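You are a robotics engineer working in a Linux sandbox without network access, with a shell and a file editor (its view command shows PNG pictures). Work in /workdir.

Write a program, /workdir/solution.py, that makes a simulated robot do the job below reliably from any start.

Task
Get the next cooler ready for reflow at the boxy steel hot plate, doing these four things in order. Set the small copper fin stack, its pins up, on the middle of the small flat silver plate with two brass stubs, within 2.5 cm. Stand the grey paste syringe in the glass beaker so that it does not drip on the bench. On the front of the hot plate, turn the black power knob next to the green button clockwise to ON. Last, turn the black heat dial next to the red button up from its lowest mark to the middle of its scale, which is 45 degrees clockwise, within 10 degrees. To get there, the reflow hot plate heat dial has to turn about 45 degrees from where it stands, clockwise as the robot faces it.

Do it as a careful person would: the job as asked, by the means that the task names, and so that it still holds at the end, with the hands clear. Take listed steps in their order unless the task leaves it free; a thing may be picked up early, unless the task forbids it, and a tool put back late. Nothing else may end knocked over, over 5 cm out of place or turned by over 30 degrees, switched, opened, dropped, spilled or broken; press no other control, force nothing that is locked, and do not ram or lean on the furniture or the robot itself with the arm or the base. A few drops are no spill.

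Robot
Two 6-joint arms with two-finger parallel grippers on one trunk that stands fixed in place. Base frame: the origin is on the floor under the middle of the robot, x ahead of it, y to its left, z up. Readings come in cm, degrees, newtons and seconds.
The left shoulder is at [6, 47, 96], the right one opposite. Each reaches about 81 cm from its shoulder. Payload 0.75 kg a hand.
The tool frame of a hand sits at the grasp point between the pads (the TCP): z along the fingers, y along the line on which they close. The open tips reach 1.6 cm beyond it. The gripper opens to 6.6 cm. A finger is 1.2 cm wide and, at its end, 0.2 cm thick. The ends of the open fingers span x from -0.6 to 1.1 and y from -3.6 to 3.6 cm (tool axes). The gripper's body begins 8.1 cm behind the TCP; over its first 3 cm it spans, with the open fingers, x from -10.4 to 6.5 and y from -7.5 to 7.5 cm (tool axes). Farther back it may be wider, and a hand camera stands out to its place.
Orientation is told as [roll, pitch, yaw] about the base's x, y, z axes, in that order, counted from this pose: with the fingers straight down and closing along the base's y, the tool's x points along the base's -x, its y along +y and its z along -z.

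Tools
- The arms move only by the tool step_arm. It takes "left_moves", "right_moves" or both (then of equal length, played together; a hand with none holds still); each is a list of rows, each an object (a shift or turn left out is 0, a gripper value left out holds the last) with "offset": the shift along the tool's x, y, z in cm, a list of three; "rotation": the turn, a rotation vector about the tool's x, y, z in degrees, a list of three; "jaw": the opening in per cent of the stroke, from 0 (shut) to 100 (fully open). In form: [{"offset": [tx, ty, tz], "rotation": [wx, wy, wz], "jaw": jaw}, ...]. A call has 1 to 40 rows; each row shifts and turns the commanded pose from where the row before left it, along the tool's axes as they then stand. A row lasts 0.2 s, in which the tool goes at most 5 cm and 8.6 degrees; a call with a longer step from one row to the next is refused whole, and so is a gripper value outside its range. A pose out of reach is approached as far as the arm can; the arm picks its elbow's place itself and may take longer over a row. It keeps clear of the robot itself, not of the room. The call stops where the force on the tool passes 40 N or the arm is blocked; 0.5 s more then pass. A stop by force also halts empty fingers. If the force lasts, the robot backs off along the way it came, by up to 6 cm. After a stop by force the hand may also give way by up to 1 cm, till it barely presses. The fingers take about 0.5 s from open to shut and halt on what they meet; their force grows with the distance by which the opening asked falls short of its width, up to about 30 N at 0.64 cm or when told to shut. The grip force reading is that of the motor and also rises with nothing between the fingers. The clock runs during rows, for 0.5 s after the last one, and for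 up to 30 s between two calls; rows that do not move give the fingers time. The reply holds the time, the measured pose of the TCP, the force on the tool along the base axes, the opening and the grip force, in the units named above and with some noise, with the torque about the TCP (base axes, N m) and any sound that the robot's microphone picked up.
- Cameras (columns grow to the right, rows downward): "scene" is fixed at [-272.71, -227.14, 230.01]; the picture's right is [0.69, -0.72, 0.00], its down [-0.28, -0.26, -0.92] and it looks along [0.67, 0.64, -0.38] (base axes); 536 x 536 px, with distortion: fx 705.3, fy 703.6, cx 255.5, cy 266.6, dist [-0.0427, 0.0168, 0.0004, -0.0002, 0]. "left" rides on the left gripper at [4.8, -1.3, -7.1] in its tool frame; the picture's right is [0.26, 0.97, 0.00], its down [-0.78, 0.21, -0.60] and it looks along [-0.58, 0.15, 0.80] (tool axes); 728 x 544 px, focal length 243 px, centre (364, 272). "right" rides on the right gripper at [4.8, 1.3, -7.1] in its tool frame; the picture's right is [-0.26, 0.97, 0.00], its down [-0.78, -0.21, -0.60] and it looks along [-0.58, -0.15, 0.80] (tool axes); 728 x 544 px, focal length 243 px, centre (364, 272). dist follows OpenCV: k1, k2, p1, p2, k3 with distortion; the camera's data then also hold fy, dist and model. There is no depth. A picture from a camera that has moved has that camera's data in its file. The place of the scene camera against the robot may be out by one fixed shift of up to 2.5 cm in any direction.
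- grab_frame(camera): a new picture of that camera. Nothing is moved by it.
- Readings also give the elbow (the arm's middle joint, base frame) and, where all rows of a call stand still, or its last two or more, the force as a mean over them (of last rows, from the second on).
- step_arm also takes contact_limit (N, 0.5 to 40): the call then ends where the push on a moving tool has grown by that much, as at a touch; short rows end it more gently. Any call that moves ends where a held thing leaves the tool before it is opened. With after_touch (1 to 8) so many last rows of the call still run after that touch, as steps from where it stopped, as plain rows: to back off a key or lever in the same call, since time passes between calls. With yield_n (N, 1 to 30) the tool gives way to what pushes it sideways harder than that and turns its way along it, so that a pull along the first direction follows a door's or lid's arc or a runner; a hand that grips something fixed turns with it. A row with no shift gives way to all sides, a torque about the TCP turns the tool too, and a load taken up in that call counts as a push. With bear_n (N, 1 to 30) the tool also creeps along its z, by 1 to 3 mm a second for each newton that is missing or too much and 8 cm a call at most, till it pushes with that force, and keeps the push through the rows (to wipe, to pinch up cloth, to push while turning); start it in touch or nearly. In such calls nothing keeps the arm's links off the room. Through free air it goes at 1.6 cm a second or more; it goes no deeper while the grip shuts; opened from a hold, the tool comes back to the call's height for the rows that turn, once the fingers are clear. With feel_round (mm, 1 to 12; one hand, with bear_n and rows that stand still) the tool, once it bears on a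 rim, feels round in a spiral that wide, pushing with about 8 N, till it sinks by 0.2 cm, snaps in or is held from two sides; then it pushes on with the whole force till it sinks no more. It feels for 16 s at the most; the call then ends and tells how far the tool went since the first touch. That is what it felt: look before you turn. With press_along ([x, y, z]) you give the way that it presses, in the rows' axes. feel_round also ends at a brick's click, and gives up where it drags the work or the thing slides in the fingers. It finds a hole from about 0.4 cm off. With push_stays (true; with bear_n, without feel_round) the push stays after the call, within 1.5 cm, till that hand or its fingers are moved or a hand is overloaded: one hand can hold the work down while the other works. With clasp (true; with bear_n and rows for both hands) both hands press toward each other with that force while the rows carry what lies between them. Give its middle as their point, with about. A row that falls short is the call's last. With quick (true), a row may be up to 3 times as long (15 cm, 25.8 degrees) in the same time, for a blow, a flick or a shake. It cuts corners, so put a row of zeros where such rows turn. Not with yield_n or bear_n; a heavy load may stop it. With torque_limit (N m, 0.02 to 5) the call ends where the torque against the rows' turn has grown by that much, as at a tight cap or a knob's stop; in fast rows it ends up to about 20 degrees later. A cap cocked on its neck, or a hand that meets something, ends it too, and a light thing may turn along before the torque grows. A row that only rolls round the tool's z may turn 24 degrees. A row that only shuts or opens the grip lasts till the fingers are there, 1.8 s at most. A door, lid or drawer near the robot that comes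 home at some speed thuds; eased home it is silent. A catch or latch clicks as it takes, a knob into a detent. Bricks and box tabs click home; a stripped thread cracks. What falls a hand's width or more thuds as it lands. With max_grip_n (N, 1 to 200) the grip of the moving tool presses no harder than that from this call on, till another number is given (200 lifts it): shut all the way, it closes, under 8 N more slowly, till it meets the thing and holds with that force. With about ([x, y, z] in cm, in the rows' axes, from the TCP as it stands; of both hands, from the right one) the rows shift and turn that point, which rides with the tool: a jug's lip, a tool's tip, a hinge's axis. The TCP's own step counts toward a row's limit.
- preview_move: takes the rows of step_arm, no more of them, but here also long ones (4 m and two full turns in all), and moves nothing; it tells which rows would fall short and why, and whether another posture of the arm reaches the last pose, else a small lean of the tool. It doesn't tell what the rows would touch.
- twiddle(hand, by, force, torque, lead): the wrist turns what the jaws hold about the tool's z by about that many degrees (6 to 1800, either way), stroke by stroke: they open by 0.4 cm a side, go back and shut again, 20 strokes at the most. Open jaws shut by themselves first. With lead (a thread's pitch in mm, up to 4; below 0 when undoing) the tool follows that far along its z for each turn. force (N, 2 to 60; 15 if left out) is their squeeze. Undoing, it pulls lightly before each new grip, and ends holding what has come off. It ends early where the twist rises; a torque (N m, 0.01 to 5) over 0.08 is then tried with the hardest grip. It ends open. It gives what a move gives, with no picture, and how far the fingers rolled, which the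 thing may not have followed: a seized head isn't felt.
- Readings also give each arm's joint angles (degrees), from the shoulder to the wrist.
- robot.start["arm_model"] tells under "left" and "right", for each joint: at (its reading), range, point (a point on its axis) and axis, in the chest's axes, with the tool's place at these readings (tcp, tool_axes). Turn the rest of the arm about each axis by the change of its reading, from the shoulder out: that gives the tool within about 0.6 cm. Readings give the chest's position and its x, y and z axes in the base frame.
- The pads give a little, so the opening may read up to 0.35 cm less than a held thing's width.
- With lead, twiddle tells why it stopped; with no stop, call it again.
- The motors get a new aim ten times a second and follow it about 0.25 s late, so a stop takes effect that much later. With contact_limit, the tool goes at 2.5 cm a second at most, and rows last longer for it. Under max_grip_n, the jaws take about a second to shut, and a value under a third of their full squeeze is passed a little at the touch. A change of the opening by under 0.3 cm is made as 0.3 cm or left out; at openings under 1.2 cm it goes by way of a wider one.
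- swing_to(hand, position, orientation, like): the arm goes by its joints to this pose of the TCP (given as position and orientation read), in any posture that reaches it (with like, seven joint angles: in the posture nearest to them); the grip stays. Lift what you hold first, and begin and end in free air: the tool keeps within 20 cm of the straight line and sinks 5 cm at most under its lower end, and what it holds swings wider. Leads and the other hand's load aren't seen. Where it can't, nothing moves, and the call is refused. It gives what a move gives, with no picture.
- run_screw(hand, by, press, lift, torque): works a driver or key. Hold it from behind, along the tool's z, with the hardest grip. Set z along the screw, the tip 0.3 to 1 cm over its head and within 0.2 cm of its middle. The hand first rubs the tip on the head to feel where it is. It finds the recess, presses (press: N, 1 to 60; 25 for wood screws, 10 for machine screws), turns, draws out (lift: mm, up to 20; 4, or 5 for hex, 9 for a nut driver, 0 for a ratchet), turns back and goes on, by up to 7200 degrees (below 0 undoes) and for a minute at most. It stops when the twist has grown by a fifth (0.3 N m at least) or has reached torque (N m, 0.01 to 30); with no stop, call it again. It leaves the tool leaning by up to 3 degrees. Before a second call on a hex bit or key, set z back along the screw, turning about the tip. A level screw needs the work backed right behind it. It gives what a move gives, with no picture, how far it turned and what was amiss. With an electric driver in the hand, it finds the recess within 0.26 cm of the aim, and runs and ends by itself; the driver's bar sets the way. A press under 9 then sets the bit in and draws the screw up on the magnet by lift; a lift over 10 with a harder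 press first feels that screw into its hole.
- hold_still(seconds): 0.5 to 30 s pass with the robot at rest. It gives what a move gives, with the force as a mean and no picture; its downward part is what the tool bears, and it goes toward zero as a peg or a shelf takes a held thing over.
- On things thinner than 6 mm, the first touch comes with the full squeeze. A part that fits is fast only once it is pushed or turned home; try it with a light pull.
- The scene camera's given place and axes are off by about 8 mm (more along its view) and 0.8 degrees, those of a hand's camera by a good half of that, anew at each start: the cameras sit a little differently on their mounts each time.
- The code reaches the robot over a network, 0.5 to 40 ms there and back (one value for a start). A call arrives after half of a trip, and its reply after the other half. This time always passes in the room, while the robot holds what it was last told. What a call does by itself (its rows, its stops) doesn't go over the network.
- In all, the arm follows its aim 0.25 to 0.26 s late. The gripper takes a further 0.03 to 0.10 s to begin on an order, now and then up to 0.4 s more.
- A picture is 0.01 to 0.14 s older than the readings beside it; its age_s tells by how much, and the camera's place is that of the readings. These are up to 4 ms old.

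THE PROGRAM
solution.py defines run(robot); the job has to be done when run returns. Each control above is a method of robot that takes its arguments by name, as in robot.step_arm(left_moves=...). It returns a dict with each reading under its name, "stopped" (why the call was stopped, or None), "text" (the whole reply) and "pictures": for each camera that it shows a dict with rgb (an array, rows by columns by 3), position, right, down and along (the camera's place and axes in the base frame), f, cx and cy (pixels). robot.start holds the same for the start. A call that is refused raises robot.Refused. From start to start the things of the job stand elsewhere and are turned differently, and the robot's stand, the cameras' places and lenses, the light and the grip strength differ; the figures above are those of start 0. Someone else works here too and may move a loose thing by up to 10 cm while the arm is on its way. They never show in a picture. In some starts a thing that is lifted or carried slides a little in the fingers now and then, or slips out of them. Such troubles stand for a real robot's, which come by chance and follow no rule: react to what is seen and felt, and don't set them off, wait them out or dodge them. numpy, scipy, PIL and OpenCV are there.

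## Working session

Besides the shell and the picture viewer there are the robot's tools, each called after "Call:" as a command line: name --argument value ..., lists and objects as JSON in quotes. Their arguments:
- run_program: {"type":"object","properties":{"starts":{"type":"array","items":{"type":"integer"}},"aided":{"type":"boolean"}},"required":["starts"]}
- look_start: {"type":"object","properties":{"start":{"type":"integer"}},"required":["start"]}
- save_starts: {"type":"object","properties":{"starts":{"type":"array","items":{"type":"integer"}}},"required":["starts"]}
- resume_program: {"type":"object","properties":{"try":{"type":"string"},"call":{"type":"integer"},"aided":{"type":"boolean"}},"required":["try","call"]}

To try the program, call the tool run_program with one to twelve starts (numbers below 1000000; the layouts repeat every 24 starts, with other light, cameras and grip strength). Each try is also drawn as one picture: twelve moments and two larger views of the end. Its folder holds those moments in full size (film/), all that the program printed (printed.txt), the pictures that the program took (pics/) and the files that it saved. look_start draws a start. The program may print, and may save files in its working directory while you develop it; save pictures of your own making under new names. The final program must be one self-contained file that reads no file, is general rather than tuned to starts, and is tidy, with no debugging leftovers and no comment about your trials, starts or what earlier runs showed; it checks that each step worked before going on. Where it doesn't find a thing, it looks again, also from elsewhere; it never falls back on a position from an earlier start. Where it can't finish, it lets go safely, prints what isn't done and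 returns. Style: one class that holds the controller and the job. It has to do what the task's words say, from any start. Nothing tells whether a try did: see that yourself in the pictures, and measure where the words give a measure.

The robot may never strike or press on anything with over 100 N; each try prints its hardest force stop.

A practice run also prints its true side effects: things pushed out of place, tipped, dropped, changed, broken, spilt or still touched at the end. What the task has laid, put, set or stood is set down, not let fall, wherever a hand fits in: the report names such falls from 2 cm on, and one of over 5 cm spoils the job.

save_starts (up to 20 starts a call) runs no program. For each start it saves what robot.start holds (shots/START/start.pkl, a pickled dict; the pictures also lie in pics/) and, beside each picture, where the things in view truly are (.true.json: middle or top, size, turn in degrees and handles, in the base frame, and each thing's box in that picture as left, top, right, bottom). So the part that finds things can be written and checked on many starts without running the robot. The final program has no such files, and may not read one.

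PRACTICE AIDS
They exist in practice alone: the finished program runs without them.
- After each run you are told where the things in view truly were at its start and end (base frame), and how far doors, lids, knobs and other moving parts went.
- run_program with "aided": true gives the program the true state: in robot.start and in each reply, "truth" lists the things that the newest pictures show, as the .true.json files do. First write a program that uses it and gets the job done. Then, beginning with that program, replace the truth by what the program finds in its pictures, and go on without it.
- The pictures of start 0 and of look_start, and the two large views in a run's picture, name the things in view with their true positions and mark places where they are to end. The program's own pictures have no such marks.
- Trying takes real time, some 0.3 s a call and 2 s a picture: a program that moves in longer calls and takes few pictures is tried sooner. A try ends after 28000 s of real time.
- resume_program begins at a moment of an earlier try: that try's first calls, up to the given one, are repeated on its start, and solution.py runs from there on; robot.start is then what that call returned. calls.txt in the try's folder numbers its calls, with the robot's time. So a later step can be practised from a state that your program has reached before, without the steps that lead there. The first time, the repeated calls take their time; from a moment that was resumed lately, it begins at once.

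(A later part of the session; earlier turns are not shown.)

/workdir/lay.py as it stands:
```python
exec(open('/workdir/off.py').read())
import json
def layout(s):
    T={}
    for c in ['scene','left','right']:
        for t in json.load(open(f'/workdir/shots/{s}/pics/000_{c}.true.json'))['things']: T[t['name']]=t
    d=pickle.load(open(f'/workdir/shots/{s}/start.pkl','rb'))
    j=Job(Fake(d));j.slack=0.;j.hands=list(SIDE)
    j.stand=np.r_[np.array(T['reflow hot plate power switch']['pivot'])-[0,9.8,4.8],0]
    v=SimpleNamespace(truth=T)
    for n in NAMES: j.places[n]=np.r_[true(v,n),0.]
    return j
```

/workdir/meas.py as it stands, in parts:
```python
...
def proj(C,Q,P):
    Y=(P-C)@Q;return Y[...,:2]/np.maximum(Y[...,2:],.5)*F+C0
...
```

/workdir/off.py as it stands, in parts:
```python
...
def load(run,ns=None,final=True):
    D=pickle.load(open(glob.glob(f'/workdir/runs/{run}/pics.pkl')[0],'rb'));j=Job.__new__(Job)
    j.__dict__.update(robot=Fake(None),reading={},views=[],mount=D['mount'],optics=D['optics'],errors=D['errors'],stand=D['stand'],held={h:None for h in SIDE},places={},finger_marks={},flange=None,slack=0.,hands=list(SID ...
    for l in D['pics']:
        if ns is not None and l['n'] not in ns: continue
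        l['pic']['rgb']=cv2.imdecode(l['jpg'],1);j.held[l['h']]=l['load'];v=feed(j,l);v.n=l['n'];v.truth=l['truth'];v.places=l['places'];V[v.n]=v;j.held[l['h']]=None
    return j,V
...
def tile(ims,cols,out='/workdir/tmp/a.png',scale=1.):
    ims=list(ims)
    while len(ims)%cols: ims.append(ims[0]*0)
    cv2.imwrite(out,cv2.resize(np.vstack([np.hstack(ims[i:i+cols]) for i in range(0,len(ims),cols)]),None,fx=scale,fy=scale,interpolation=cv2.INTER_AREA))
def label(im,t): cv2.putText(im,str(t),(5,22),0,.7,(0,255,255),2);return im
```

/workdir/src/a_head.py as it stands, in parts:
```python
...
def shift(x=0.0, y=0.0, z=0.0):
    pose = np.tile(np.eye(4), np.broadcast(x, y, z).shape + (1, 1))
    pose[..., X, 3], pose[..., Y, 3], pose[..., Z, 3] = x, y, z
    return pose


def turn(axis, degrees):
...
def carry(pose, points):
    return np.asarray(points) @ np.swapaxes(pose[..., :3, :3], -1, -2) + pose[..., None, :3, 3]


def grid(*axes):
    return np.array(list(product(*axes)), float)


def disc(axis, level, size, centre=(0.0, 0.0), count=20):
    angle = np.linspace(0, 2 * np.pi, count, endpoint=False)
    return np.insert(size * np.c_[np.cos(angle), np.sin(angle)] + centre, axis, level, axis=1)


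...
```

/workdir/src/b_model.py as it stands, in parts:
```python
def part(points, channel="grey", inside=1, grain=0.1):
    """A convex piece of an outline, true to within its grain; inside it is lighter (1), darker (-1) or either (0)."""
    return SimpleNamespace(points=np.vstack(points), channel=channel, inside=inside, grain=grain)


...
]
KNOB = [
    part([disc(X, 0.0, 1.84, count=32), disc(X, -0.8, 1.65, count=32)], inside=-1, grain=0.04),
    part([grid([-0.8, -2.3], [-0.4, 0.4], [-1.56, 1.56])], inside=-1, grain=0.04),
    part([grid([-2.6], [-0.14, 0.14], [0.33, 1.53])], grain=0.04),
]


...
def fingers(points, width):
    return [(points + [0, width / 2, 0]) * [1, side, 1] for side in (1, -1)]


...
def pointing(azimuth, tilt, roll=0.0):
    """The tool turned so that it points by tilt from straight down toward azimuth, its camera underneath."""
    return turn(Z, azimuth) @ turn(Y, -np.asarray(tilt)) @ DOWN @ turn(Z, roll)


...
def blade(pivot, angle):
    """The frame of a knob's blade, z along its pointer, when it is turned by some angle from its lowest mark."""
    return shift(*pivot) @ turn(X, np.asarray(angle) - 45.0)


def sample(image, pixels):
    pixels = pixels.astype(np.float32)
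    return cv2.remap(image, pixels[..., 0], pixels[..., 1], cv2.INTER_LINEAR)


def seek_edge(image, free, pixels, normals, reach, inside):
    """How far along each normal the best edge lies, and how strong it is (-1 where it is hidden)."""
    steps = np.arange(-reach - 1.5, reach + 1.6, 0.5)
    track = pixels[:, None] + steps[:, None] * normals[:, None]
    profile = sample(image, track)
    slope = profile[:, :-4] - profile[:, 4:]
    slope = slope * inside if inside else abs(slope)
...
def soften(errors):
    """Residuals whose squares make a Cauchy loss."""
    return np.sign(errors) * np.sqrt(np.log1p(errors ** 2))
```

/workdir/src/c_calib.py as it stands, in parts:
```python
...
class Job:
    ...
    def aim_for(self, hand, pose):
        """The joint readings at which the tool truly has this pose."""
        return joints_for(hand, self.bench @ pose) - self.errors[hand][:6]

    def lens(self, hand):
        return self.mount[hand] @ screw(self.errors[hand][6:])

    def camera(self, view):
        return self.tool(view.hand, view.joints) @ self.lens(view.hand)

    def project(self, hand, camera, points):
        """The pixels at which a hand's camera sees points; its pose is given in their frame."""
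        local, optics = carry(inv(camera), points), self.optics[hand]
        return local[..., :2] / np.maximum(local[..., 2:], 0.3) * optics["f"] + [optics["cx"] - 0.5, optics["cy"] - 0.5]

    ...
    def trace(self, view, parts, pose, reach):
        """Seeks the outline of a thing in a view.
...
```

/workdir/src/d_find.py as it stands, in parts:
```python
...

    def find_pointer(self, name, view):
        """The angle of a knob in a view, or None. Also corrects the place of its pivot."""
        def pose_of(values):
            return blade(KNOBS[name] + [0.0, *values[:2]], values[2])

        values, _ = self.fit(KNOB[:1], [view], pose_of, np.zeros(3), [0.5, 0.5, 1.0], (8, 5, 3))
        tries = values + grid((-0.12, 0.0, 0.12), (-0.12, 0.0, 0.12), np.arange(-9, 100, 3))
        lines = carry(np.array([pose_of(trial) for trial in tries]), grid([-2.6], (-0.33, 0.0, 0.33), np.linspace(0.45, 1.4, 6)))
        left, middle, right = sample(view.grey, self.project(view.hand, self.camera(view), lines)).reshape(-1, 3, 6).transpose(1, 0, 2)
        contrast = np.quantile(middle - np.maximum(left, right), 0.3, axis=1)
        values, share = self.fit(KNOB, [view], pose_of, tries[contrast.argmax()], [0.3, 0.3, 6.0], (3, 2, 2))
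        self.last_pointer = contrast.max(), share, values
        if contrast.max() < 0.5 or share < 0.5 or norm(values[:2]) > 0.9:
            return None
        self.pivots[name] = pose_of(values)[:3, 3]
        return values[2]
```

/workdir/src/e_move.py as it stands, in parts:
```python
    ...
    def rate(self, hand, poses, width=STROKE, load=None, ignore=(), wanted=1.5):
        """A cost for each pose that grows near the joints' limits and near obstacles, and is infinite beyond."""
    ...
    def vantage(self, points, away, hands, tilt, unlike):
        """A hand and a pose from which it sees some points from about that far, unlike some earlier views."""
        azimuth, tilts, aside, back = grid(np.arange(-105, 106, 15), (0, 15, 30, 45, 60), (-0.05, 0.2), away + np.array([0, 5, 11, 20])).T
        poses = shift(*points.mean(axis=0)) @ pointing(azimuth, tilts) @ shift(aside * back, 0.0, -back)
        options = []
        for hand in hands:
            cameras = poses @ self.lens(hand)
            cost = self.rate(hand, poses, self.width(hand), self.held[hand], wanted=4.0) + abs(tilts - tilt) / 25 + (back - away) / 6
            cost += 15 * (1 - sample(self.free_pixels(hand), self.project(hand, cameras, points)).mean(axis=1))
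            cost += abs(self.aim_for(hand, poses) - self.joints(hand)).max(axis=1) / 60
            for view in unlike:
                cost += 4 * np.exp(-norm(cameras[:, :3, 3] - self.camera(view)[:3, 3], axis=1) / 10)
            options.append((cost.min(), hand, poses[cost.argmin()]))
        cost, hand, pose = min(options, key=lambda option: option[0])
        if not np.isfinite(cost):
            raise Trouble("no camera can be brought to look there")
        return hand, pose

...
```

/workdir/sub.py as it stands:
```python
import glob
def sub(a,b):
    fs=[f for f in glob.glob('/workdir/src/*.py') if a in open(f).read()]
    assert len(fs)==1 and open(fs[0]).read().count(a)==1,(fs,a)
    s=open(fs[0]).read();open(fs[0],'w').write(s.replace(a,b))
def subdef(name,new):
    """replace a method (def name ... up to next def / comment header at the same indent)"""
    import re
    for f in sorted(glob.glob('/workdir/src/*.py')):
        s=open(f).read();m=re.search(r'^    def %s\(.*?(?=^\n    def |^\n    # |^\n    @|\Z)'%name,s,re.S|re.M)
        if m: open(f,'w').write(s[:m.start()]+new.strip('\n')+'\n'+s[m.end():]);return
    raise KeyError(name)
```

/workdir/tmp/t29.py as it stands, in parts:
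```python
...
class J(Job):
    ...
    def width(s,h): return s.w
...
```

```bash
cd /workdir && python3 -c "
import pickle
d=pickle.load(open('shots/12/start.pkl','rb'))
m=d['arm_model']['right']
for k,v in m.items():
    if k=='joints':
        for j in v: print(j)
    else: print(k,v)
"
cat > tmp/t30.py <<'E'
exec(open('/workdir/lay.py').read())
for s in range(24):
    j=layout(s);print(s,'stand',j.stand[:3].round(1),'plate',j.places[PLATE][:3].round(),'beaker',j.places[BEAKER][:2].round(),'stack',j.places[STACK][:3].round(),'syr',j.places[SYRINGE][:3].round())
E
python3 tmp/t30.py
```

```text
at [48.73, -3.77, 0.0, 75.4, 0.11, 108.79, 48.7]
range [[-175.0, 175.0], [-104.0, 70.0], [0.0, 0.0], [2.0, 178.0], [-175.0, 175.0], [-105.0, 126.0], [-175.0, 175.0]]
point [[6.0, -47.0, -4.8], [6.0, -47.0, 0.0], [6.0, -47.0, 0.0], [8.62, -44.02, 30.33], [21.14, -29.75, 36.63], [27.4, -22.62, 39.78], [27.33, -22.66, 29.31]]
axis [[0.0, 0.0, 1.0], [-0.7516, 0.6596, 0.0], [0.0, 0.0, 0.0], [-0.7516, 0.6596, 0.0], [0.626, 0.7133, 0.3151], [-0.752, 0.6592, 0.0018], [-0.0062, -0.0044, -1.0]]
slides [False, False, False, False, False, False, False]
tcp [27.28, -22.7, 19.81]
tool_axes [[-1.0, -0.0003, 0.0054], [-0.0003, 1.0, -0.0044], [-0.0054, -0.0044, -1.0]]
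0 stand [ 67.9 -15.   85. ] plate [ -7.  23. 129.] beaker [-22. -13.] stack [ -4.  -0. -70.] syr [ -17.    7. -162.]
1 stand [67.9 -5.  85. ] plate [-19.  18.  54.] beaker [-23. -19.] stack [ -9.  -4. -33.] syr [-23. -12.  10.]
2 stand [ 57.9 -15.   85. ] plate [-15.  21. -73.] beaker [-23. -15.] stack [ -10.  -12. -170.] syr [-22.   2. 141.]
3 stand [57.9  5.  85. ] plate [-15.  16.  15.] beaker [-26. -18.] stack [ -6.  -9. 134.] syr [-25.  -2. 100.]
4 stand [57.9  5.  85. ] plate [ -19.    9. -132.] beaker [-13. -15.] stack [-4. -5. 15.] syr [-20.  -8. -79.]
5 stand [57.9 -5.  85. ] plate [ -8.  22. 161.] beaker [-24.  -4.] stack [-10.  -2.  97.] syr [ -23.    9. -118.]
6 stand [62.9  0.  85. ] plate [-8. 17. 50.] beaker [-23. -16.] stack [-27.  -2.  90.] syr [ -12.  -11. -116.]
7 stand [62.9  0.  85. ] plate [-11.   7.  -6.] beaker [-26. -18.] stack [-13.  -5.  11.] syr [-20.   5.  93.]
8 stand [62.9 30.  85. ] plate [ -7.  14. 166.] beaker [-24. -10.] stack [-8.  3.  0.] syr [-18.   7.  79.]
9 stand [57.9  5.  85. ] plate [-17.  15. 157.] beaker [-14. -14.] stack [  -4.    5. -179.] syr [-21.   7.   5.]
10 stand [ 62.9 -10.   85. ] plate [ -6.  22. 129.] beaker [-24. -12.] stack [-11.   8. -54.] syr [-22.  11. 121.]
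11 stand [57.9 -5.  85. ] plate [-19.  17. 171.] beaker [-24. -16.] stack [  -8.    6. -114.] syr [-22.   0. -47.]
12 stand [57.9 -5.  85. ] plate [ -7.  10. -27.] beaker [-26. -30.] stack [ -8. -17. -80.] syr [-23.  -6.  63.]
13 stand [57.9 -5.  85. ] plate [ -17.   23. -104.] beaker [-16. -10.] stack [ -8.   5. 153.] syr [-19.   8. -85.]
14 stand [57.9 -5.  85. ] plate [ -17.   19. -130.] beaker [-23. -11.] stack [ -6.  -8. -69.] syr [-21.   4. -57.]
15 stand [ 67.9 -15.   85. ] plate [-16.  21.  17.] beaker [-23.  -8.] stack [ -7.   9. 145.] syr [  -4.   -5. -106.]
16 stand [57.9 -5.  85. ] plate [ -14.   17. -147.] beaker [-24. -14.] stack [ -9.   3. 134.] syr [ -25.   -1. -174.]
17 stand [ 62.9 -10.   85. ] plate [-15.  18. 173.] beaker [-23. -21.] stack [ -8.  -8. 162.] syr [-26.  -9.  49.]
18 stand [57.9 -5.  85. ] plate [-20.  14.  19.] beaker [-24. -21.] stack [ -4.   7. -69.] syr [-14.  -1. 139.]
19 stand [62.9 -5.  85. ] plate [-17.  17. -77.] beaker [-21. -17.] stack [-6. -1. 71.] syr [ -17.   -3. -147.]
20 stand [62.9  0.  85. ] plate [ -9.  11. 129.] beaker [-21. -14.] stack [ -7.  -4. 108.] syr [-22.   4. -47.]
21 stand [ 62.9 -10.   85. ] plate [-16.  20. 151.] beaker [-11. -12.] stack [ -6.   2. 151.] syr [-24.  -7. 144.]
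22 stand [62.9 10.  85. ] plate [-16.  18.  74.] beaker [-26. -22.] stack [ -7.   5. 174.] syr [-24.   1.  84.]
23 stand [62.9  0.  85. ] plate [ -9.  18. -27.] beaker [-23. -18.] stack [-13.  -6.  43.] syr [-26.  -3.  36.]
```

```bash
cd /workdir && cat > tmp/t31.py <<'E'
exec(open('/workdir/lay.py').read())
G=grid(np.arange(-52.5, 53, 7.5), (0,10,15, 20, 25, 30, 40, 50, 60, 70, 80,90,100), (0, 180))
skew,tilt,roll=G.T
holds = shift(-1.8, 0.0, 0.8) @ pointing(skew, tilt, roll) @ inv(TIPS) @ shift(z=0.5 + 0.5 * np.cos(np.radians(tilt)))
front = carry(holds, np.vstack(fingers(FINGER[:4], 0.6 * KNOB_JAW)))[..., X].max(axis=1)
H=shift(np.minimum(-1.3 - front, 0.0)) @ holds
# angle between closing axis and blade normal
mis=np.degrees(np.arccos(abs(H[:,Y,Y])))
for s in map(int,sys.argv[1:]):
    j=layout(s);j.places[STACK]=j.places[PLATE]+[0,0,0,1.4];del j.places[SYRINGE]
    for hand in SIDE:
        P=blade(KNOBS['power knob'],92.)@H
        c=j.rate(hand,P,KNOB_JAW,ignore=('power knob',),wanted=1.)+j.rate(hand,P@shift(z=-RUN_UP),KNOB_JAW,ignore=('power knob',),wanted=1.)/4
        t=c+(skew/15)**2+((tilt-65)/35)**2
        o=np.argsort(t)[:4]
        print(s,hand,np.isfinite(c).sum(),*[f'{G[i].astype(int)} {c[i]:.1f} q{j.aim_for(hand,P[i])[[2,4]].round()}' for i in o if np.isfinite(c[i])])
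E
python3 tmp/t31.py 12 1 7 10 20 0 5 8 23
```

```text
12 left 0
12 right 1 [30 40  0] 3.7 q[75. 18.]
1 left 12 [-22  80   0] 0.9 q[50. 35.] [-15  80   0] 2.4 q[46. 42.] [-30  80   0] 0.6 q[52. 30.] [-30  70   0] 2.9 q[31. 48.]
1 right 1 [22 40  0] 5.4 q[34. 16.]
7 left 19 [-30  60   0] 1.7 q[57. 51.] [-30  70   0] 2.5 q[71. 36.] [-22  50   0] 4.4 q[33. 72.] [-37  60   0] 0.7 q[56. 50.]
7 right 0
10 left 16 [-22  90   0] 0.5 q[60. 33.] [-15  80   0] 2.2 q[42. 49.] [-22  80   0] 1.1 q[48. 42.] [-30  80 180] 0.6 q[53. 35.]
10 right 33 [ -7  60 180] 0.6 q[63. 27.] [-7 60  0] 0.7 q[63. 26.] [-15  60   0] 0.2 q[57. 33.] [-15  60 180] 0.3 q[56. 34.]
20 left 19 [-22  60   0] 2.5 q[56. 54.] [-30  60   0] 1.4 q[57. 51.] [-22  50   0] 3.3 q[33. 72.] [-30  70   0] 2.7 q[71. 36.]
20 right 0
0 left 0
0 right 33 [-15  60 180] 0.4 q[56. 28.] [-15  60   0] 0.4 q[56. 27.] [-15  70   0] 0.6 q[53. 36.] [-15  40 180] 0.6 q[52. 27.]
5 left 34 [-7 70  0] 0.5 q[59. 62.] [-15  70   0] 0.1 q[64. 55.] [-15  80   0] 0.0 q[75. 49.] [-15  60 180] 0.5 q[51. 65.]
5 right 30 [-7 60  0] 1.0 q[60. 33.] [-15  50   0] 0.1 q[56. 32.] [-15  50 180] 0.2 q[55. 32.] [ -7  50 180] 0.9 q[62. 24.]
8 left 68 [ 0 60  0] 0.0 q[109.  46.] [ 0 50  0] 0.0 q[101.  48.] [  0  50 180] 0.0 q[102.  48.] [-7 60  0] 0.0 q[110.  38.]
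8 right 0
23 left 39 [-7 70  0] 0.3 q[63. 55.] [-15  70   0] 0.0 q[67. 48.] [ -7  60 180] 1.0 q[51. 64.] [-7 60  0] 1.0 q[48. 65.]
23 right 1 [ 7 50  0] 3.7 q[34. 18.]
```

```bash
cd /workdir && cat > tmp/t32.py <<'E'
exec(open('/workdir/off.py').read())
# collect knob views
import os
out=[]
for run in ['014_start2','014_start4','015_start0','015_start1','015_start12','015_start15','015_start19','015_start21']:
  log=open(f'runs/{run}/log.txt').read().split('\n');ns=[int(l.split()[0]) for l in log if ' pointer ' in l]
  j,V=load(run,ns)
  for n,v in V.items():
    for name in KNOBS:
        cam=j.camera(v);px=j.project(v.hand,cam,KNOBS[name]+disc(X,-2,1.5));seen=sample(v.free,px[None]).mean()
        if seen<.5: continue
        t=v.truth['reflow hot plate '+('power switch' if name[0]=='p' else name)]['now']
        a=j.find_pointer(name,v);d=cam[:3,3]-KNOBS[name]
        if norm(d)>24: continue
        print(run,n,name[0],'d %.0f az %.0f el %.0f seen %.1f'%(norm(d),arc(d[1],-d[0]),arc(d[2],-d[0]),seen),'true',t,'err %.1f'%(j.last_pointer[2][2]-t),'c %.2f s %.2f'%j.last_pointer[:2],j.last_pointer[2][:2])
        out.append(dict(run=run,n=n,name=name,t=t,cam=cam,grey=v.grey.astype('f2'),free=v.free.astype('u1'),hand=v.hand,optics={k:x for k,x in j.optics[v.hand].items() if k!='rgb'},values=j.last_pointer[2]))
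pickle.dump(out,open('tmp/knobviews.pkl','wb'))
E
python3 tmp/t32.py
```

```text
014_start2 181 p d 17 az 28 el 53 seen 1.0 true 0.0 err 1.7 c 1.17 s 0.80 [-0.06 -0.17]
014_start2 201 p d 17 az -51 el 43 seen 1.0 true 90.0 err -0.4 c 0.84 s 0.84 [ 0.17 -0.14]
014_start2 204 h d 18 az 21 el 3 seen 1.0 true 0.0 err -0.4 c 1.36 s 0.94 [-0.04  0.07]
014_start2 221 h d 18 az 12 el 19 seen 1.0 true 45.7 err -1.7 c 1.23 s 0.93 [-0.02  0.01]
014_start4 151 p d 17 az -4 el 27 seen 1.0 true 0.0 err 6.2 c 1.10 s 0.77 [ 0.12 -0.05]
014_start4 171 p d 17 az -23 el 8 seen 1.0 true 90.0 err 1.8 c 1.03 s 0.75 [ 0.15 -0.03]
014_start4 175 h d 17 az -10 el 45 seen 1.0 true 0.0 err 5.1 c 0.19 s 0.89 [-0.   -0.11]
014_start4 192 h d 17 az -9 el 45 seen 1.0 true 45.2 err 1.0 c 1.69 s 0.69 [-0.02 -0.16]
015_start0 186 p d 16 az -1 el 4 seen 1.0 true 0.0 err -0.7 c 1.24 s 0.98 [ 0.  -0.1]
015_start0 204 p d 17 az -1 el 5 seen 1.0 true 63.8 err -0.7 c 0.78 s 0.97 [ 0.01 -0.14]
015_start0 207 p d 17 az 8 el 16 seen 1.0 true 63.8 err -1.7 c 0.99 s 0.98 [-0.04 -0.13]
015_start0 224 p d 17 az -1 el 19 seen 1.0 true 90.0 err -1.1 c 1.05 s 0.97 [ 0.03 -0.19]
015_start0 227 h d 17 az 21 el 10 seen 1.0 true 0.0 err -1.0 c 1.16 s 0.95 [-0.05 -0.06]
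015_start0 246 h d 17 az 7 el 22 seen 1.0 true 43.9 err -1.0 c 1.21 s 0.94 [-0.01 -0.1 ]
015_start1 128 p d 17 az 8 el 12 seen 1.0 true 0.0 err 0.1 c 0.87 s 0.91 [0.1  0.08]
015_start1 147 p d 17 az 2 el 15 seen 1.0 true 47.9 err 0.2 c 1.10 s 0.88 [0.11 0.05]
015_start1 150 p d 17 az 14 el 8 seen 1.0 true 47.9 err -1.1 c 0.77 s 0.82 [0.07 0.02]
015_start1 169 p d 17 az 13 el 12 seen 1.0 true 90.0 err -3.7 c 1.07 s 0.77 [ 0.04 -0.  ]
015_start1 173 h d 17 az 10 el 6 seen 1.0 true 0.0 err -1.1 c 1.12 s 0.95 [-0.04  0.06]
015_start1 191 h d 18 az 4 el 15 seen 1.0 true 45.6 err -1.1 c 1.06 s 0.98 [-0.02  0.09]
015_start12 128 p d 17 az 2 el 24 seen 1.0 true 0.0 err 4.2 c 0.86 s 0.69 [-0.02  0.05]
015_start12 145 p d 17 az -12 el 23 seen 1.0 true 54.8 err 1.7 c 1.25 s 0.70 [0.01 0.07]
015_start12 149 p d 17 az -4 el 23 seen 1.0 true 54.8 err -0.1 c 1.18 s 0.73 [ 0.01 -0.03]
015_start12 168 p d 17 az -8 el 22 seen 1.0 true 74.9 err -0.5 c 0.62 s 0.81 [ 0.06 -0.07]
015_start12 171 p d 17 az -8 el 20 seen 1.0 true 74.9 err -0.3 c 0.64 s 0.78 [ 0.04 -0.02]
015_start12 190 p d 17 az -10 el 20 seen 1.0 true 82.9 err -1.0 c 0.45 s 0.80 [ 0.08 -0.06]
015_start12 194 p d 20 az 63 el 35 seen 1.0 true 82.9 err -14.1 c 0.06 s 0.79 [-0.21  0.02]
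015_start12 197 p d 20 az 79 el 39 seen 1.0 true 82.9 err -38.4 c -0.01 s 0.68 [-0.72  0.13]
015_start15 143 p d 16 az -1 el 6 seen 1.0 true 0.0 err -1.5 c 1.07 s 0.97 [0.05 0.06]
015_start15 167 p d 17 az -2 el 4 seen 1.0 true 62.5 err 1.2 c 0.71 s 0.90 [0.1  0.01]
015_start15 170 p d 17 az 7 el 19 seen 1.0 true 62.5 err -2.6 c 0.76 s 0.78 [ 0.02 -0.07]
015_start15 190 p d 17 az 2 el 22 seen 1.0 true 90.0 err -5.2 c 0.82 s 0.72 [ 0.03 -0.12]
015_start15 193 p d 17 az 5 el 19 seen 1.0 true 90.0 err -5.2 c 0.87 s 0.77 [ 0.02 -0.1 ]
015_start15 211 p d 17 az 3 el 22 seen 1.0 true 90.0 err -5.6 c 0.87 s 0.77 [ 0.03 -0.13]
015_start15 214 p d 17 az 5 el 18 seen 1.0 true 90.0 err -6.0 c 0.85 s 0.78 [ 0.02 -0.09]
015_start15 236 p d 17 az 1 el 22 seen 1.0 true 90.0 err -4.4 c 0.77 s 0.75 [ 0.05 -0.09]
015_start15 239 h d 17 az 23 el 20 seen 1.0 true 0.0 err -1.7 c 0.90 s 0.73 [-0.12  0.04]
015_start15 256 h d 17 az 6 el 30 seen 1.0 true 44.7 err -1.7 c 1.32 s 0.66 [-0.02  0.  ]
015_start19 239 p d 17 az 4 el 4 seen 1.0 true 0.0 err -0.7 c 0.99 s 0.95 [0.12 0.02]
015_start19 255 p d 17 az -1 el 6 seen 1.0 true 90.0 err -0.2 c 0.92 s 0.92 [0.11 0.04]
015_start19 259 h d 17 az 16 el 13 seen 1.0 true 0.0 err -1.1 c 0.98 s 0.83 [-0.03  0.02]
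015_start19 275 h d 17 az 5 el 23 seen 1.0 true 45.4 err -0.6 c 1.08 s 0.79 [-0.   -0.04]
015_start21 158 p d 17 az -2 el 5 seen 1.0 true 0.0 err -1.1 c 1.07 s 0.94 [ 0.06 -0.03]
015_start21 176 p d 17 az -5 el 4 seen 1.0 true 73.2 err 0.2 c 0.76 s 0.94 [ 0.07 -0.06]
015_start21 179 p d 17 az 2 el 14 seen 1.0 true 73.2 err -1.4 c 0.71 s 0.95 [ 0.05 -0.04]
015_start21 196 p d 17 az -3 el 16 seen 1.0 true 90.0 err -1.8 c 0.78 s 0.85 [ 0.08 -0.08]
015_start21 199 h d 16 az 8 el 46 seen 1.0 true 0.0 err 3.7 c 0.33 s 0.80 [-0.08 -0.14]
015_start21 220 h d 16 az -1 el 47 seen 1.0 true 45.9 err -0.6 c 1.67 s 0.66 [ 0.03 -0.19]
```

```bash
cd /workdir && cat > tmp/t33.py <<'E'
exec(open('/workdir/off.py').read())
D=pickle.load(open('tmp/knobviews.pkl','rb'))
want=[('014_start4',151),('014_start4',175),('015_start15',190),('015_start1',169),('015_start12',128),('015_start21',199),('015_start0',186),('015_start12',190)]
ims=[]
for d in D:
    if (d['run'],d['n']) not in want: continue
    o=d['optics'];proj=lambda P:(lambda l:l[:,:2]/l[:,2:]*o['f']+[o['cx']-.5,o['cy']-.5])(carry(inv(d['cam']),P))
    pose=blade(KNOBS[d['name']]+[0,*d['values'][:2]],d['values'][2])
    c=proj(carry(pose,[[-1.2,0,0]]))[0];k=4.5;R=44
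    g=np.exp(d['grey'].astype('f4'))-25;im=cv2.warpAffine((255*(np.clip(g,0,255)/255)**.6).astype('u1'),np.array([[k,0,-k*(c[0]-R)],[0,k,-k*(c[1]-R)]]),(int(2*R*k),int(2*R*k)),flags=cv2.INTER_CUBIC)
    im=cv2.cvtColor(im,8)
    for p,col in zip(KNOB,[(0,255,0),(255,128,0),(0,0,255)]):
        h=cv2.convexHull(((proj(carry(pose,p.points))-c+R)*k).astype('i4'));cv2.polylines(im,[h],True,col,1)
    ims.append(label(np.ascontiguousarray(im[::-1,::-1]),f"{d['run']} {d['n']} {d['values'][2]-d['t']:.1f}"))
tile(ims,4)
E
python3 tmp/t33.py
```

```text
(no output)
```

View /workdir/tmp/a.png

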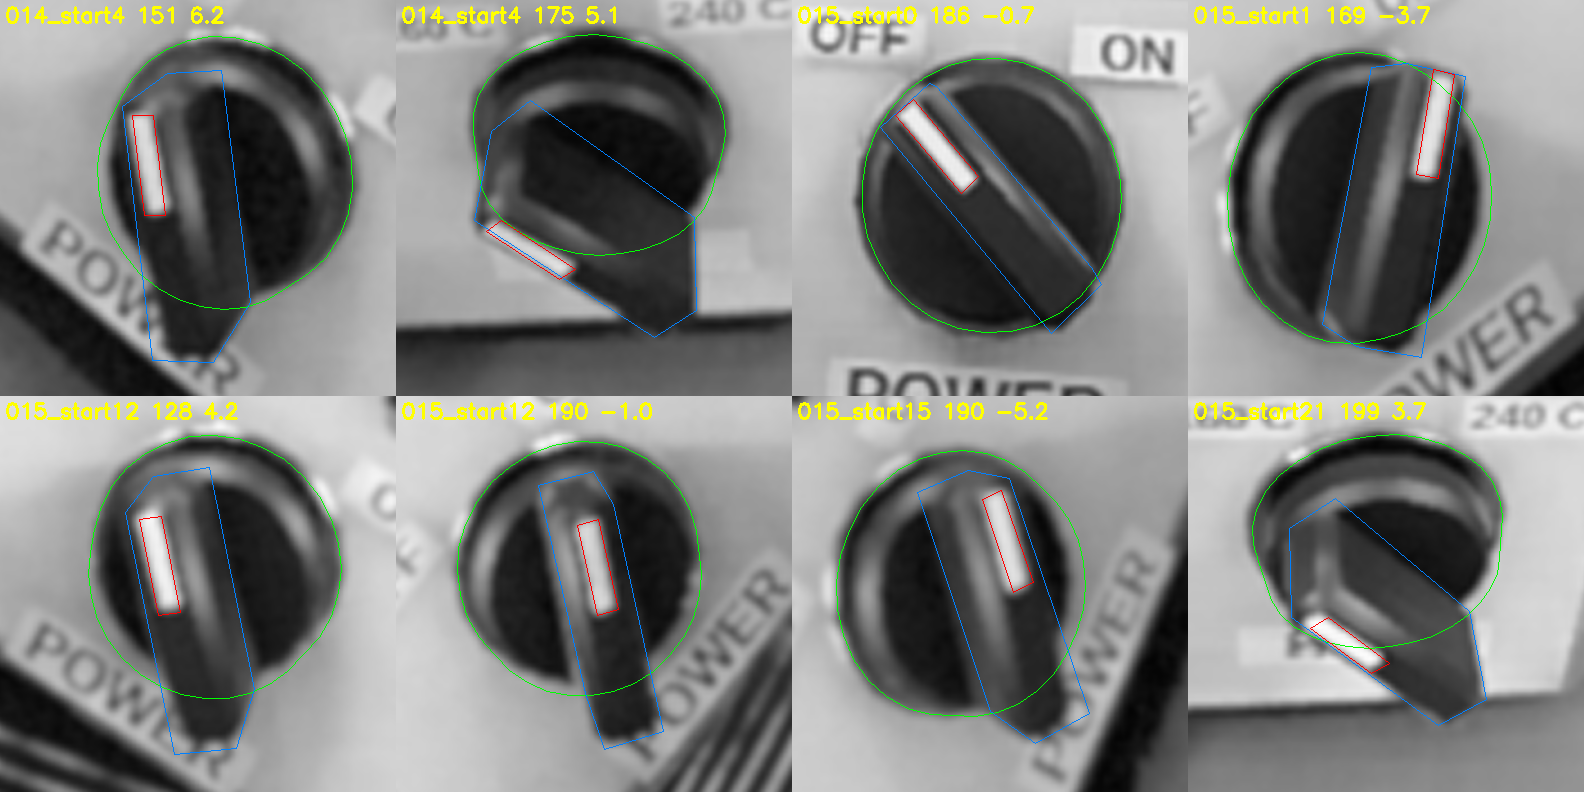

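```bash
cd /workdir && cat > tmp/t34.py <<'E'
exec(open('/workdir/off.py').read())
D=[d for d in pickle.load(open('tmp/knobviews.pkl','rb')) if abs(d['values'][2]-d['t'])<8]
class J(Job):
    def __init__(s): s.optics={};s.pivots={}
    def camera(s,v): return v.cam
j=J()
for i,d in enumerate(D):
    j.optics[i]=d['optics'];d['v']=SimpleNamespace(hand=i,cam=d['cam'],grey=d['grey'].astype('f4'),free=d['free'].astype('f4'))
def parts(g):
    r0,r1,h,xp,p0,p1,w=g
    return [part([disc(X,0.,r0,count=32),disc(X,-h,r1,count=32)],inside=-1,grain=.04),part([grid([-xp],[-w,w],[p0,p1])],grain=.04)]
for name in KNOBS:
    E=[d for d in D if d['name']==name];g=np.array([1.84,1.65,.8,2.6,.33,1.53,.14]);P=np.array([d['values'][:2] for d in E])
    for it in range(4):
        M=[]
        for d,p in zip(E,P):
            pose=blade(KNOBS[name]+[0,*p],d['t']);mm=[]
            for k,q in enumerate(parts(g)):
                m=j.trace(d['v'],[q],pose,3 if it<2 else 2);m=m[m[:,7]>.15]
                if k==0: m=m[abs(m[:,1])>.9]
                mm.append(m)
            M.append(mm)
        g0=g.copy()
        def res(x):
            r0,r1,h,xp,p0,p1,w=x[:7];out=[]
            for d,p,(a,b) in zip(E,x[7:].reshape(-1,2),M):
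                A=a[:,:3].copy();f=-A[:,0]/g0[2];A[:,1:]*=((r0+(r1-r0)*f)/(g0[0]+(g0[1]-g0[0])*f))[:,None];A[:,0]=-f*h
                B=b[:,:3].copy();B[:,0]=-xp;B[:,1]*=w/g0[6];B[:,2]=p0+(B[:,2]-g0[4])/(g0[5]-g0[4])*(p1-p0)
                m=np.vstack([a,b]);out.append((j.project(d['v'].hand,d['cam'],carry(blade(KNOBS[name]+[0,*p],d['t']),np.vstack([A,B])))*m[:,3:5]).sum(1)-m[:,5])
            return np.r_[soften(np.concatenate(out)/.7),(x[2]-.8)*20]
        r=least_squares(res,np.r_[g,P.ravel()]);g=r.x[:7];P=r.x[7:].reshape(-1,2);print(name,g,np.std(r.fun),P.mean(0),P.std(0))
    errs=[]
    for d,p in zip(E,P):
        v,s=j.fit(parts(g)[1:],[d['v']],lambda v:blade(KNOBS[name]+[0,*v[:2]],v[2]),np.r_[p,d['values'][2]],[.3,.3,6.],(3,2,2));errs.append(v[2]-d['t'])
    print(np.round(errs,1))
E
python3 tmp/t34.py
```

```text
power knob [1.83 1.54 0.71 2.45 0.27 1.51 0.16] 0.6264658680152161 [ 0.06 -0.05] [0.05 0.08]
power knob [1.82 1.46 0.81 2.48 0.26 1.51 0.15] 0.6120692036150417 [ 0.06 -0.03] [0.05 0.08]
power knob [1.82 1.44 0.83 2.47 0.26 1.51 0.15] 0.594569115411613 [ 0.06 -0.04] [0.05 0.08]
power knob [1.82 1.44 0.83 2.48 0.26 1.51 0.15] 0.5928370399169367 [ 0.06 -0.04] [0.05 0.08]
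[-0.6 -0.4  0.6  0.1 -0.9 -0.4 -0.9 -1.   0.7  0.7  0.2 -0.4  2.1  1.1 -0.3  0.4 -0.  -0.5  0.3 -0.8 -0.5 -1.7 -1.8 -2.  -1.7 -1.7 -0.3  0.2 -1.  -1.  -1.3 -1.5]
heat dial [1.87 1.55 0.68 2.43 0.29 1.54 0.15] 0.6706523178918643 [-0.04 -0.08] [0.04 0.1 ]
heat dial [1.85 1.49 0.74 2.45 0.26 1.52 0.15] 0.6230535201280695 [-0.03 -0.05] [0.04 0.1 ]
heat dial [1.85 1.48 0.75 2.45 0.26 1.53 0.15] 0.5824714677346468 [-0.03 -0.05] [0.04 0.1 ]
heat dial [1.85 1.47 0.75 2.45 0.26 1.53 0.15] 0.589175853548244 [-0.03 -0.05] [0.04 0.1 ]
[-0.1 -0.1  0.3  0.5 -0.9 -0.2 -0.1 -0.1 -0.4  1.   0.5  0.1  0.7 -0.8]
```

```bash
cd /workdir && python3 - <<'E'
from sub import *
sub('''KNOB = [
    part([disc(X, 0.0, 1.84, count=32), disc(X, -0.8, 1.65, count=32)], inside=-1, grain=0.04),
    part([grid([-0.8, -2.3], [-0.4, 0.4], [-1.56, 1.56])], inside=-1, grain=0.04),
    part([grid([-2.6], [-0.14, 0.14], [0.33, 1.53])], grain=0.04),
]
''','''SKIRT = [part([disc(X, 0.0, 1.83, count=32), disc(X, -0.8, 1.46, count=32)], inside=-1, grain=0.04)]
POINTER = [part([grid([-2.47], [-0.15, 0.15], [0.26, 1.52])], grain=0.04)]
''')
subdef('find_pointer','''
    def find_pointer(self, name, view):
        """The angle of a knob in a view, or None. Also corrects the place of its pivot."""
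        def pose_of(values):
            return blade(KNOBS[name] + [0.0, *values[:2]], values[2])

        skirt, _ = self.fit(SKIRT, [view], pose_of, np.zeros(3), [0.5, 0.5, 1.0], (8, 5, 3))
        tries = skirt + grid((-0.12, 0.0, 0.12), (-0.12, 0.0, 0.12), np.arange(-9, 100, 3))
        lines = carry(np.array([pose_of(trial) for trial in tries]), grid([-2.47], (-0.28, 0.0, 0.28), np.linspace(0.4, 1.4, 6)))
        left, middle, right = sample(view.grey, self.project(view.hand, self.camera(view), lines)).reshape(-1, 3, 6).transpose(1, 0, 2)
        contrast = np.quantile(middle - np.maximum(left, right), 0.3, axis=1)
        values, share = self.fit(POINTER, [view], pose_of, tries[contrast.argmax()], [0.3, 0.3, 6.0], (3, 2, 2))
        self.last_pointer = contrast.max(), share, values, skirt[:2]
        if contrast.max() < 0.3 or share < 0.4 or norm(values[:2] - skirt[:2]) > 0.4:
            return None
        self.pivots[name] = pose_of((values + skirt) / 2)[:3, 3]
        return values[2]
''')
E
sed -i "s/,j.last_pointer\[2\]\[:2\])/,j.last_pointer[2][:2],j.last_pointer[3],a is not None)/; s/if norm(d)>24: continue/if norm(d)>30: continue/" tmp/t32.py; sed -i "s#tmp/knobviews.pkl#tmp/knobviews2.pkl#" tmp/t32.py; python3 tmp/t32.py
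```

```text
014_start2 181 p d 17 az 28 el 53 seen 1.0 true 0.0 err -0.9 c 1.26 s 0.40 [-0.07 -0.2 ] [-0.06 -0.2 ] True
014_start2 181 h d 30 az 69 el 50 seen 1.0 true 0.0 err -0.4 c 0.41 s 0.40 [-0.78 -0.2 ] [-0.7  -0.15] True
014_start2 201 p d 17 az -51 el 43 seen 1.0 true 90.0 err -0.3 c 1.18 s 0.40 [ 0.26 -0.18] [ 0.19 -0.15] True
014_start2 204 h d 18 az 21 el 3 seen 1.0 true 0.0 err 0.2 c 0.98 s 0.60 [-0.07  0.08] [-0.07  0.05] True
014_start2 221 h d 18 az 12 el 19 seen 1.0 true 45.7 err 0.0 c 1.37 s 0.60 [-0.03  0.01] [-0.05 -0.01] True
014_start4 151 p d 17 az -4 el 27 seen 1.0 true 0.0 err 0.3 c 1.20 s 0.70 [ 0.11 -0.01] [ 0.1  -0.04] True
014_start4 171 p d 17 az -23 el 8 seen 1.0 true 90.0 err 0.1 c 0.68 s 0.65 [ 0.14 -0.02] [ 0.16 -0.02] True
014_start4 175 h d 17 az -10 el 45 seen 1.0 true 0.0 err -0.2 c 0.29 s 0.60 [-0.   -0.14] [ 0.01 -0.17] False
014_start4 192 p d 28 az -62 el 48 seen 0.6 true 90.0 err -0.4 c 0.64 s 0.30 [ 0.44 -0.2 ] [0. 0.] False
014_start4 192 h d 17 az -9 el 45 seen 1.0 true 45.2 err 0.5 c 1.73 s 0.50 [ 0.01 -0.15] [-0.02 -0.14] True
015_start0 186 p d 16 az -1 el 4 seen 1.0 true 0.0 err -0.6 c 1.51 s 0.70 [ 0.02 -0.09] [ 0.02 -0.07] True
015_start0 204 p d 17 az -1 el 5 seen 1.0 true 63.8 err -0.3 c 1.18 s 0.70 [-0.   -0.13] [ 0.01 -0.13] True
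015_start0 207 p d 17 az 8 el 16 seen 1.0 true 63.8 err -0.6 c 1.26 s 0.70 [-0.06 -0.16] [-0.06 -0.15] True
015_start0 224 p d 17 az -1 el 19 seen 1.0 true 90.0 err -0.7 c 1.36 s 0.70 [ 0.01 -0.21] [ 0.05 -0.22] True
015_start0 227 h d 17 az 21 el 10 seen 1.0 true 0.0 err -0.9 c 0.99 s 0.65 [-0.1  -0.07] [-0.09 -0.09] True
015_start0 246 h d 17 az 7 el 22 seen 1.0 true 43.9 err -0.1 c 1.37 s 0.65 [-0.02 -0.11] [-0.01 -0.15] True
015_start1 128 p d 17 az 8 el 12 seen 1.0 true 0.0 err 0.9 c 0.90 s 0.70 [0.11 0.05] [0.09 0.08] True
015_start1 147 p d 17 az 2 el 15 seen 1.0 true 47.9 err 0.8 c 1.11 s 0.70 [0.11 0.04] [0.1  0.03] True
015_start1 150 p d 17 az 14 el 8 seen 1.0 true 47.9 err 0.3 c 0.98 s 0.70 [0.06 0.04] [0.06 0.02] True
015_start1 169 p d 17 az 13 el 12 seen 1.0 true 90.0 err -0.5 c 1.19 s 0.70 [ 0.06 -0.  ] [ 0.05 -0.  ] True
015_start1 173 h d 17 az 10 el 6 seen 1.0 true 0.0 err -0.0 c 0.88 s 0.65 [-0.02  0.06] [-0.07  0.08] True
015_start1 191 h d 18 az 4 el 15 seen 1.0 true 45.6 err 0.1 c 1.21 s 0.65 [-0.02  0.08] [-0.03  0.07] True
015_start12 128 p d 17 az 2 el 24 seen 1.0 true 0.0 err 1.9 c 1.00 s 0.65 [0.03 0.09] [-0.03  0.08] True
015_start12 145 p d 17 az -12 el 23 seen 1.0 true 54.8 err 0.7 c 1.02 s 0.60 [0.01 0.1 ] [0.   0.09] True
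015_start12 149 p d 17 az -4 el 23 seen 1.0 true 54.8 err -0.3 c 1.06 s 0.65 [ 0.   -0.01] [-0.   -0.03] True
015_start12 168 p d 17 az -8 el 22 seen 1.0 true 74.9 err 0.3 c 0.70 s 0.65 [ 0.06 -0.07] [ 0.06 -0.08] True
015_start12 171 p d 17 az -8 el 20 seen 1.0 true 74.9 err -0.0 c 0.66 s 0.65 [ 0.04 -0.03] [ 0.04 -0.03] True
015_start12 190 p d 17 az -10 el 20 seen 1.0 true 82.9 err -0.7 c 0.61 s 0.65 [ 0.07 -0.06] [ 0.08 -0.05] True
015_start12 194 p d 20 az 63 el 35 seen 1.0 true 82.9 err 3.8 c 0.10 s 0.45 [-0.07  0.14] [-0.28  0.01] False
015_start12 197 p d 20 az 79 el 39 seen 1.0 true 82.9 err -25.8 c -0.03 s 0.15 [-0.75 -0.01] [-0.63  0.11] False
015_start12 201 p d 25 az -66 el 58 seen 1.0 true 82.9 err 6.0 c 0.39 s 0.40 [ 0.3  -0.11] [ 0.26 -0.24] True
015_start15 143 p d 16 az -1 el 6 seen 1.0 true 0.0 err 0.7 c 1.12 s 0.70 [0.07 0.01] [0.05 0.06] True
015_start15 167 p d 17 az -2 el 4 seen 1.0 true 62.5 err -0.6 c 0.73 s 0.70 [ 0.07 -0.01] [0.1  0.02] True
015_start15 170 p d 17 az 7 el 19 seen 1.0 true 62.5 err -0.4 c 0.79 s 0.65 [ 0.02 -0.04] [ 0.04 -0.05] True
015_start15 190 p d 17 az 2 el 22 seen 1.0 true 90.0 err -1.3 c 0.89 s 0.65 [ 0.04 -0.1 ] [ 0.05 -0.09] True
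015_start15 193 p d 17 az 5 el 19 seen 1.0 true 90.0 err -1.1 c 0.92 s 0.70 [ 0.04 -0.07] [ 0.05 -0.08] True
015_start15 211 p d 17 az 3 el 22 seen 1.0 true 90.0 err -2.1 c 0.92 s 0.65 [ 0.02 -0.11] [ 0.05 -0.11] True
015_start15 214 p d 17 az 5 el 18 seen 1.0 true 90.0 err -1.6 c 0.93 s 0.65 [ 0.03 -0.07] [ 0.04 -0.06] True
015_start15 236 p d 17 az 1 el 22 seen 1.0 true 90.0 err -1.7 c 0.88 s 0.70 [ 0.05 -0.08] [ 0.06 -0.07] True
015_start15 239 h d 17 az 23 el 20 seen 1.0 true 0.0 err -0.6 c 0.68 s 0.60 [-0.1   0.03] [-0.12  0.06] True
015_start15 256 h d 17 az 6 el 30 seen 1.0 true 44.7 err 0.9 c 1.27 s 0.65 [0.02 0.03] [-0.02  0.03] True
015_start19 239 p d 17 az 4 el 4 seen 1.0 true 0.0 err -0.1 c 1.12 s 0.65 [0.14 0.03] [0.11 0.03] True
015_start19 239 h d 28 az 52 el -0 seen 0.5 true 0.0 err -0.8 c 0.26 s 0.40 [-0.03 -0.  ] [-0.08  0.01] False
015_start19 255 p d 17 az -1 el 6 seen 1.0 true 90.0 err 0.0 c 1.14 s 0.70 [0.12 0.02] [0.1  0.05] True
015_start19 259 h d 17 az 16 el 13 seen 1.0 true 0.0 err 0.5 c 0.74 s 0.65 [-0.02  0.  ] [-0.06  0.01] True
015_start19 275 h d 17 az 5 el 23 seen 1.0 true 45.4 err -0.0 c 1.16 s 0.65 [-0.01 -0.03] [-0.02 -0.05] True
015_start21 158 p d 17 az -2 el 5 seen 1.0 true 0.0 err -0.5 c 1.27 s 0.70 [ 0.07 -0.06] [ 0.06 -0.02] True
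015_start21 176 p d 17 az -5 el 4 seen 1.0 true 73.2 err -1.5 c 0.86 s 0.60 [-0.01  0.05] [ 0.08 -0.05] True
015_start21 179 p d 17 az 2 el 14 seen 1.0 true 73.2 err -0.4 c 0.95 s 0.70 [ 0.06 -0.07] [ 0.05 -0.05] True
015_start21 196 p d 17 az -3 el 16 seen 1.0 true 90.0 err -1.6 c 1.07 s 0.70 [ 0.07 -0.11] [ 0.08 -0.08] True
015_start21 199 h d 16 az 8 el 46 seen 1.0 true 0.0 err 0.7 c 0.60 s 0.55 [-0.02 -0.14] [-0.06 -0.15] True
015_start21 220 p d 27 az -62 el 50 seen 0.5 true 90.0 err -98.9 c 0.00 s 0.00 [ 0.08 -0.23] [ 0.2  -0.11] False
015_start21 220 h d 16 az -1 el 47 seen 1.0 true 45.9 err -0.6 c 1.73 s 0.50 [ 0.03 -0.21] [ 0.01 -0.16] True
```

```bash
cd /workdir && cat > tmp/t35.py <<'E'
exec(open('/workdir/lay.py').read())
G=grid(np.arange(-45, 46, 15), (20,35,50,65,80), np.arange(-180,180,30))
def knob_pushes():
    poses=pointing(*G.T)
    near=FINGER[:4]+np.linspace(0,1,14)[:,None,None]*(FINGER[4:8]-FINGER[:4])
    tips=carry(poses,np.vstack(fingers(near.reshape(-1,3),0.)))
    x=-1.25-tips[...,X].max(axis=1)
    beside=tips[...,X]+x[:,None]>-2.3
    z=0.7-np.where(beside,tips[...,Z],np.inf).min(axis=1)
    y=0.4-np.where(beside&(tips[...,Z]+z[:,None]<1.55),tips[...,Y],np.inf).min(axis=1)
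    return shift(x,y,z)@poses
H=knob_pushes();skew,tilt,roll=G.T
for s in map(int,sys.argv[1:]):
    j=layout(s);j.places[STACK]=j.places[PLATE]+[0,0,0,1.4];del j.places[SYRINGE]
    for hand in SIDE:
      for a0 in (-20,35,55):
        c=np.max([j.rate(hand,blade(KNOBS['power knob'],a)@H,0.,ignore=('power knob',),wanted=1.) for a in np.linspace(a0,98,6)],axis=0)
        c+=sum(j.rate(hand,blade(KNOBS['power knob'],a)@H@shift(z=-RUN_UP),0,ignore=('power knob',),wanted=1.)/4 for a in (a0,98))
        t=c+(skew/45)**2+((tilt-65)/35)**2
        o=np.argsort(t)[:4]
        print(s,hand,a0,np.isfinite(c).sum(),*[f'{G[i].astype(int)} {c[i]:.1f}' for i in o if np.isfinite(c[i])])
E
python3 tmp/t35.py 12 1 7 20
```

```text
12 left -20 0
12 left 35 10 [-15  65  30] 1.0 [-15  65   0] 2.8 [-15  65  60] 3.0 [-30  65 120] 2.8
12 left 55 17 [-15  65  30] 0.8 [-15  65   0] 1.6 [-15  65 -30] 1.7 [-30  65 120] 2.5
12 right -20 0
12 right 35 0
12 right 55 0
1 left -20 0
1 left 35 0
1 left 55 0
1 right -20 0
1 right 35 0
1 right 55 0
7 left -20 0
7 left 35 0
7 left 55 4 [-15  65 -60] 3.3 [-30  80   0] 3.0 [-30  80  60] 3.4 [-30  80  90] 5.4
7 right -20 0
7 right 35 0
7 right 55 0
20 left -20 0
20 left 35 0
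20 left 55 3 [-15  65 -60] 1.6 [-15  65  30] 3.2 [   0   65 -150] 3.7
20 right -20 0
20 right 35 0
20 right 55 0
```

```bash
cd /workdir && python3 - <<'E'
from sub import *
sub("if contrast.max() < 0.3 or share < 0.4 or norm","if contrast.max() < 0.25 or share < 0.35 or norm")
sub('''    return shift(*pivot) @ turn(X, np.asarray(angle) - 45.0)
''','''    return shift(*pivot) @ turn(X, np.asarray(angle) - 45.0)


def knob_pushes(pivot, angles, attitudes):
    """For each angle and attitude, the pose in which the shut fingertips lie behind the pointer's end of the blade."""
    turns = turn(X, 45.0 - angles)[:, None] @ attitudes
    outline = np.linspace(FINGER[:4], FINGER[4:8], 14).reshape(-1, 3)
    x, y, z = np.moveaxis(carry(turns, np.vstack(fingers(outline, 0.0))), -1, 0)
    depth = -1.25 - x.max(axis=-1)
    beside = x + depth[..., None] > -2.3
    rise = 0.7 - np.where(beside, z, np.inf).min(axis=-1)
    side = 0.4 - np.where(beside & (z + rise[..., None] < 1.55), y, np.inf).min(axis=-1)
    return blade(pivot, angles)[:, None] @ shift(depth, side, rise) @ turns
''')
sub('''        cost = self.rate(hand, poses, self.width(hand), self.held[hand], wanted=4.0) + abs(tilts - tilt) / 25 + (back - away) / 6''',
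'''        cost = self.rate(hand, poses, self.width(hand), self.held[hand], wanted=4.0) + askew / 25 + (back - away) / 6''')
sub('''        options = []
        for hand in hands:
            cameras = poses @ self.lens(hand)''','''        askew = np.degrees(np.arccos(np.minimum(poses[:, :3, Z] @ pointing(0.0, tilt)[:3, Z], 1.0)))
        options = []
        for hand in hands:
            cameras = poses @ self.lens(hand)''')
E
cat > tmp/t35.py <<'E'
exec(open('/workdir/lay.py').read())
G=grid(np.arange(-60, 61, 15), (20,35,50,65,80), np.arange(-150,151,30));skew,tilt,roll=G.T
for s in map(int,sys.argv[1:]):
    j=layout(s);j.places[STACK]=j.places[PLATE]+[0,0,0,1.4];del j.places[SYRINGE]
    for hand in SIDE:
      for a0 in (-25,30,55):
        P=knob_pushes(KNOBS['power knob'],np.linspace(a0,100,5),pointing(*G.T))
        c=np.max([j.rate(hand,p,0.,ignore=('power knob',),wanted=1.) for p in P],axis=0)
        c+=sum(j.rate(hand,p@shift(z=-RUN_UP),0,ignore=('power knob',),wanted=1.)/4 for p in P[[0,-1]])
        t=c+(skew/45)**2+((tilt-65)/35)**2+(roll/120)**2
        o=np.argsort(t)[:3]
        print(s,hand,a0,np.isfinite(c).sum(),*[f'{G[i].astype(int)} {c[i]:.1f}' for i in o if np.isfinite(c[i])])
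E
python3 tmp/t35.py 12 1 7 20
```

```text
12 left -25 63 [  0  50 -30] 0.5 [ 15  50 -30] 1.0 [-15  50 -60] 1.3
12 left 30 130 [ 0 50  0] 0.0 [  0  50 -30] 0.0 [ 0 50 30] 0.0
12 left 55 133 [ 0 50  0] 0.0 [  0  50 -30] 0.0 [ 0 50 30] 0.0
12 right -25 1 [ 30  50 -30] 3.5
12 right 30 24 [30 50 30] 0.5 [30 50  0] 0.7 [45 50 30] 0.6
12 right 55 30 [30 50 30] 0.3 [30 50  0] 0.5 [30 50 60] 0.4
1 left -25 36 [-30  50 -30] 0.9 [-30  50   0] 1.1 [-15  65 -30] 1.7
1 left 30 48 [-15  65   0] 0.8 [-15  65  30] 0.9 [-15  65 -30] 1.0
1 left 55 50 [-15  65  30] 0.7 [-15  65   0] 0.8 [-15  65 -30] 0.8
1 right -25 0
1 right 30 0
1 right 55 0
7 left -25 86 [ 0 50 30] 0.1 [  0  50 -60] 0.0 [  0  50 -30] 0.4
7 left 30 120 [ 0 50  0] 0.0 [  0  50 -30] 0.0 [ 0 50 30] 0.0
7 left 55 124 [ 0 50  0] 0.0 [  0  50 -30] 0.0 [ 0 50 30] 0.0
7 right -25 0
7 right 30 0
7 right 55 0
20 left -25 68 [  0  50 -30] 0.4 [ 15  50 -30] 0.4 [-15  35 -30] 0.0
20 left 30 109 [ 0 50  0] 0.0 [  0  50 -30] 0.0 [ 0 50 30] 0.0
20 left 55 114 [ 0 50  0] 0.0 [  0  50 -30] 0.0 [ 0 50 30] 0.0
20 right -25 0
20 right 30 0
20 right 55 0
```

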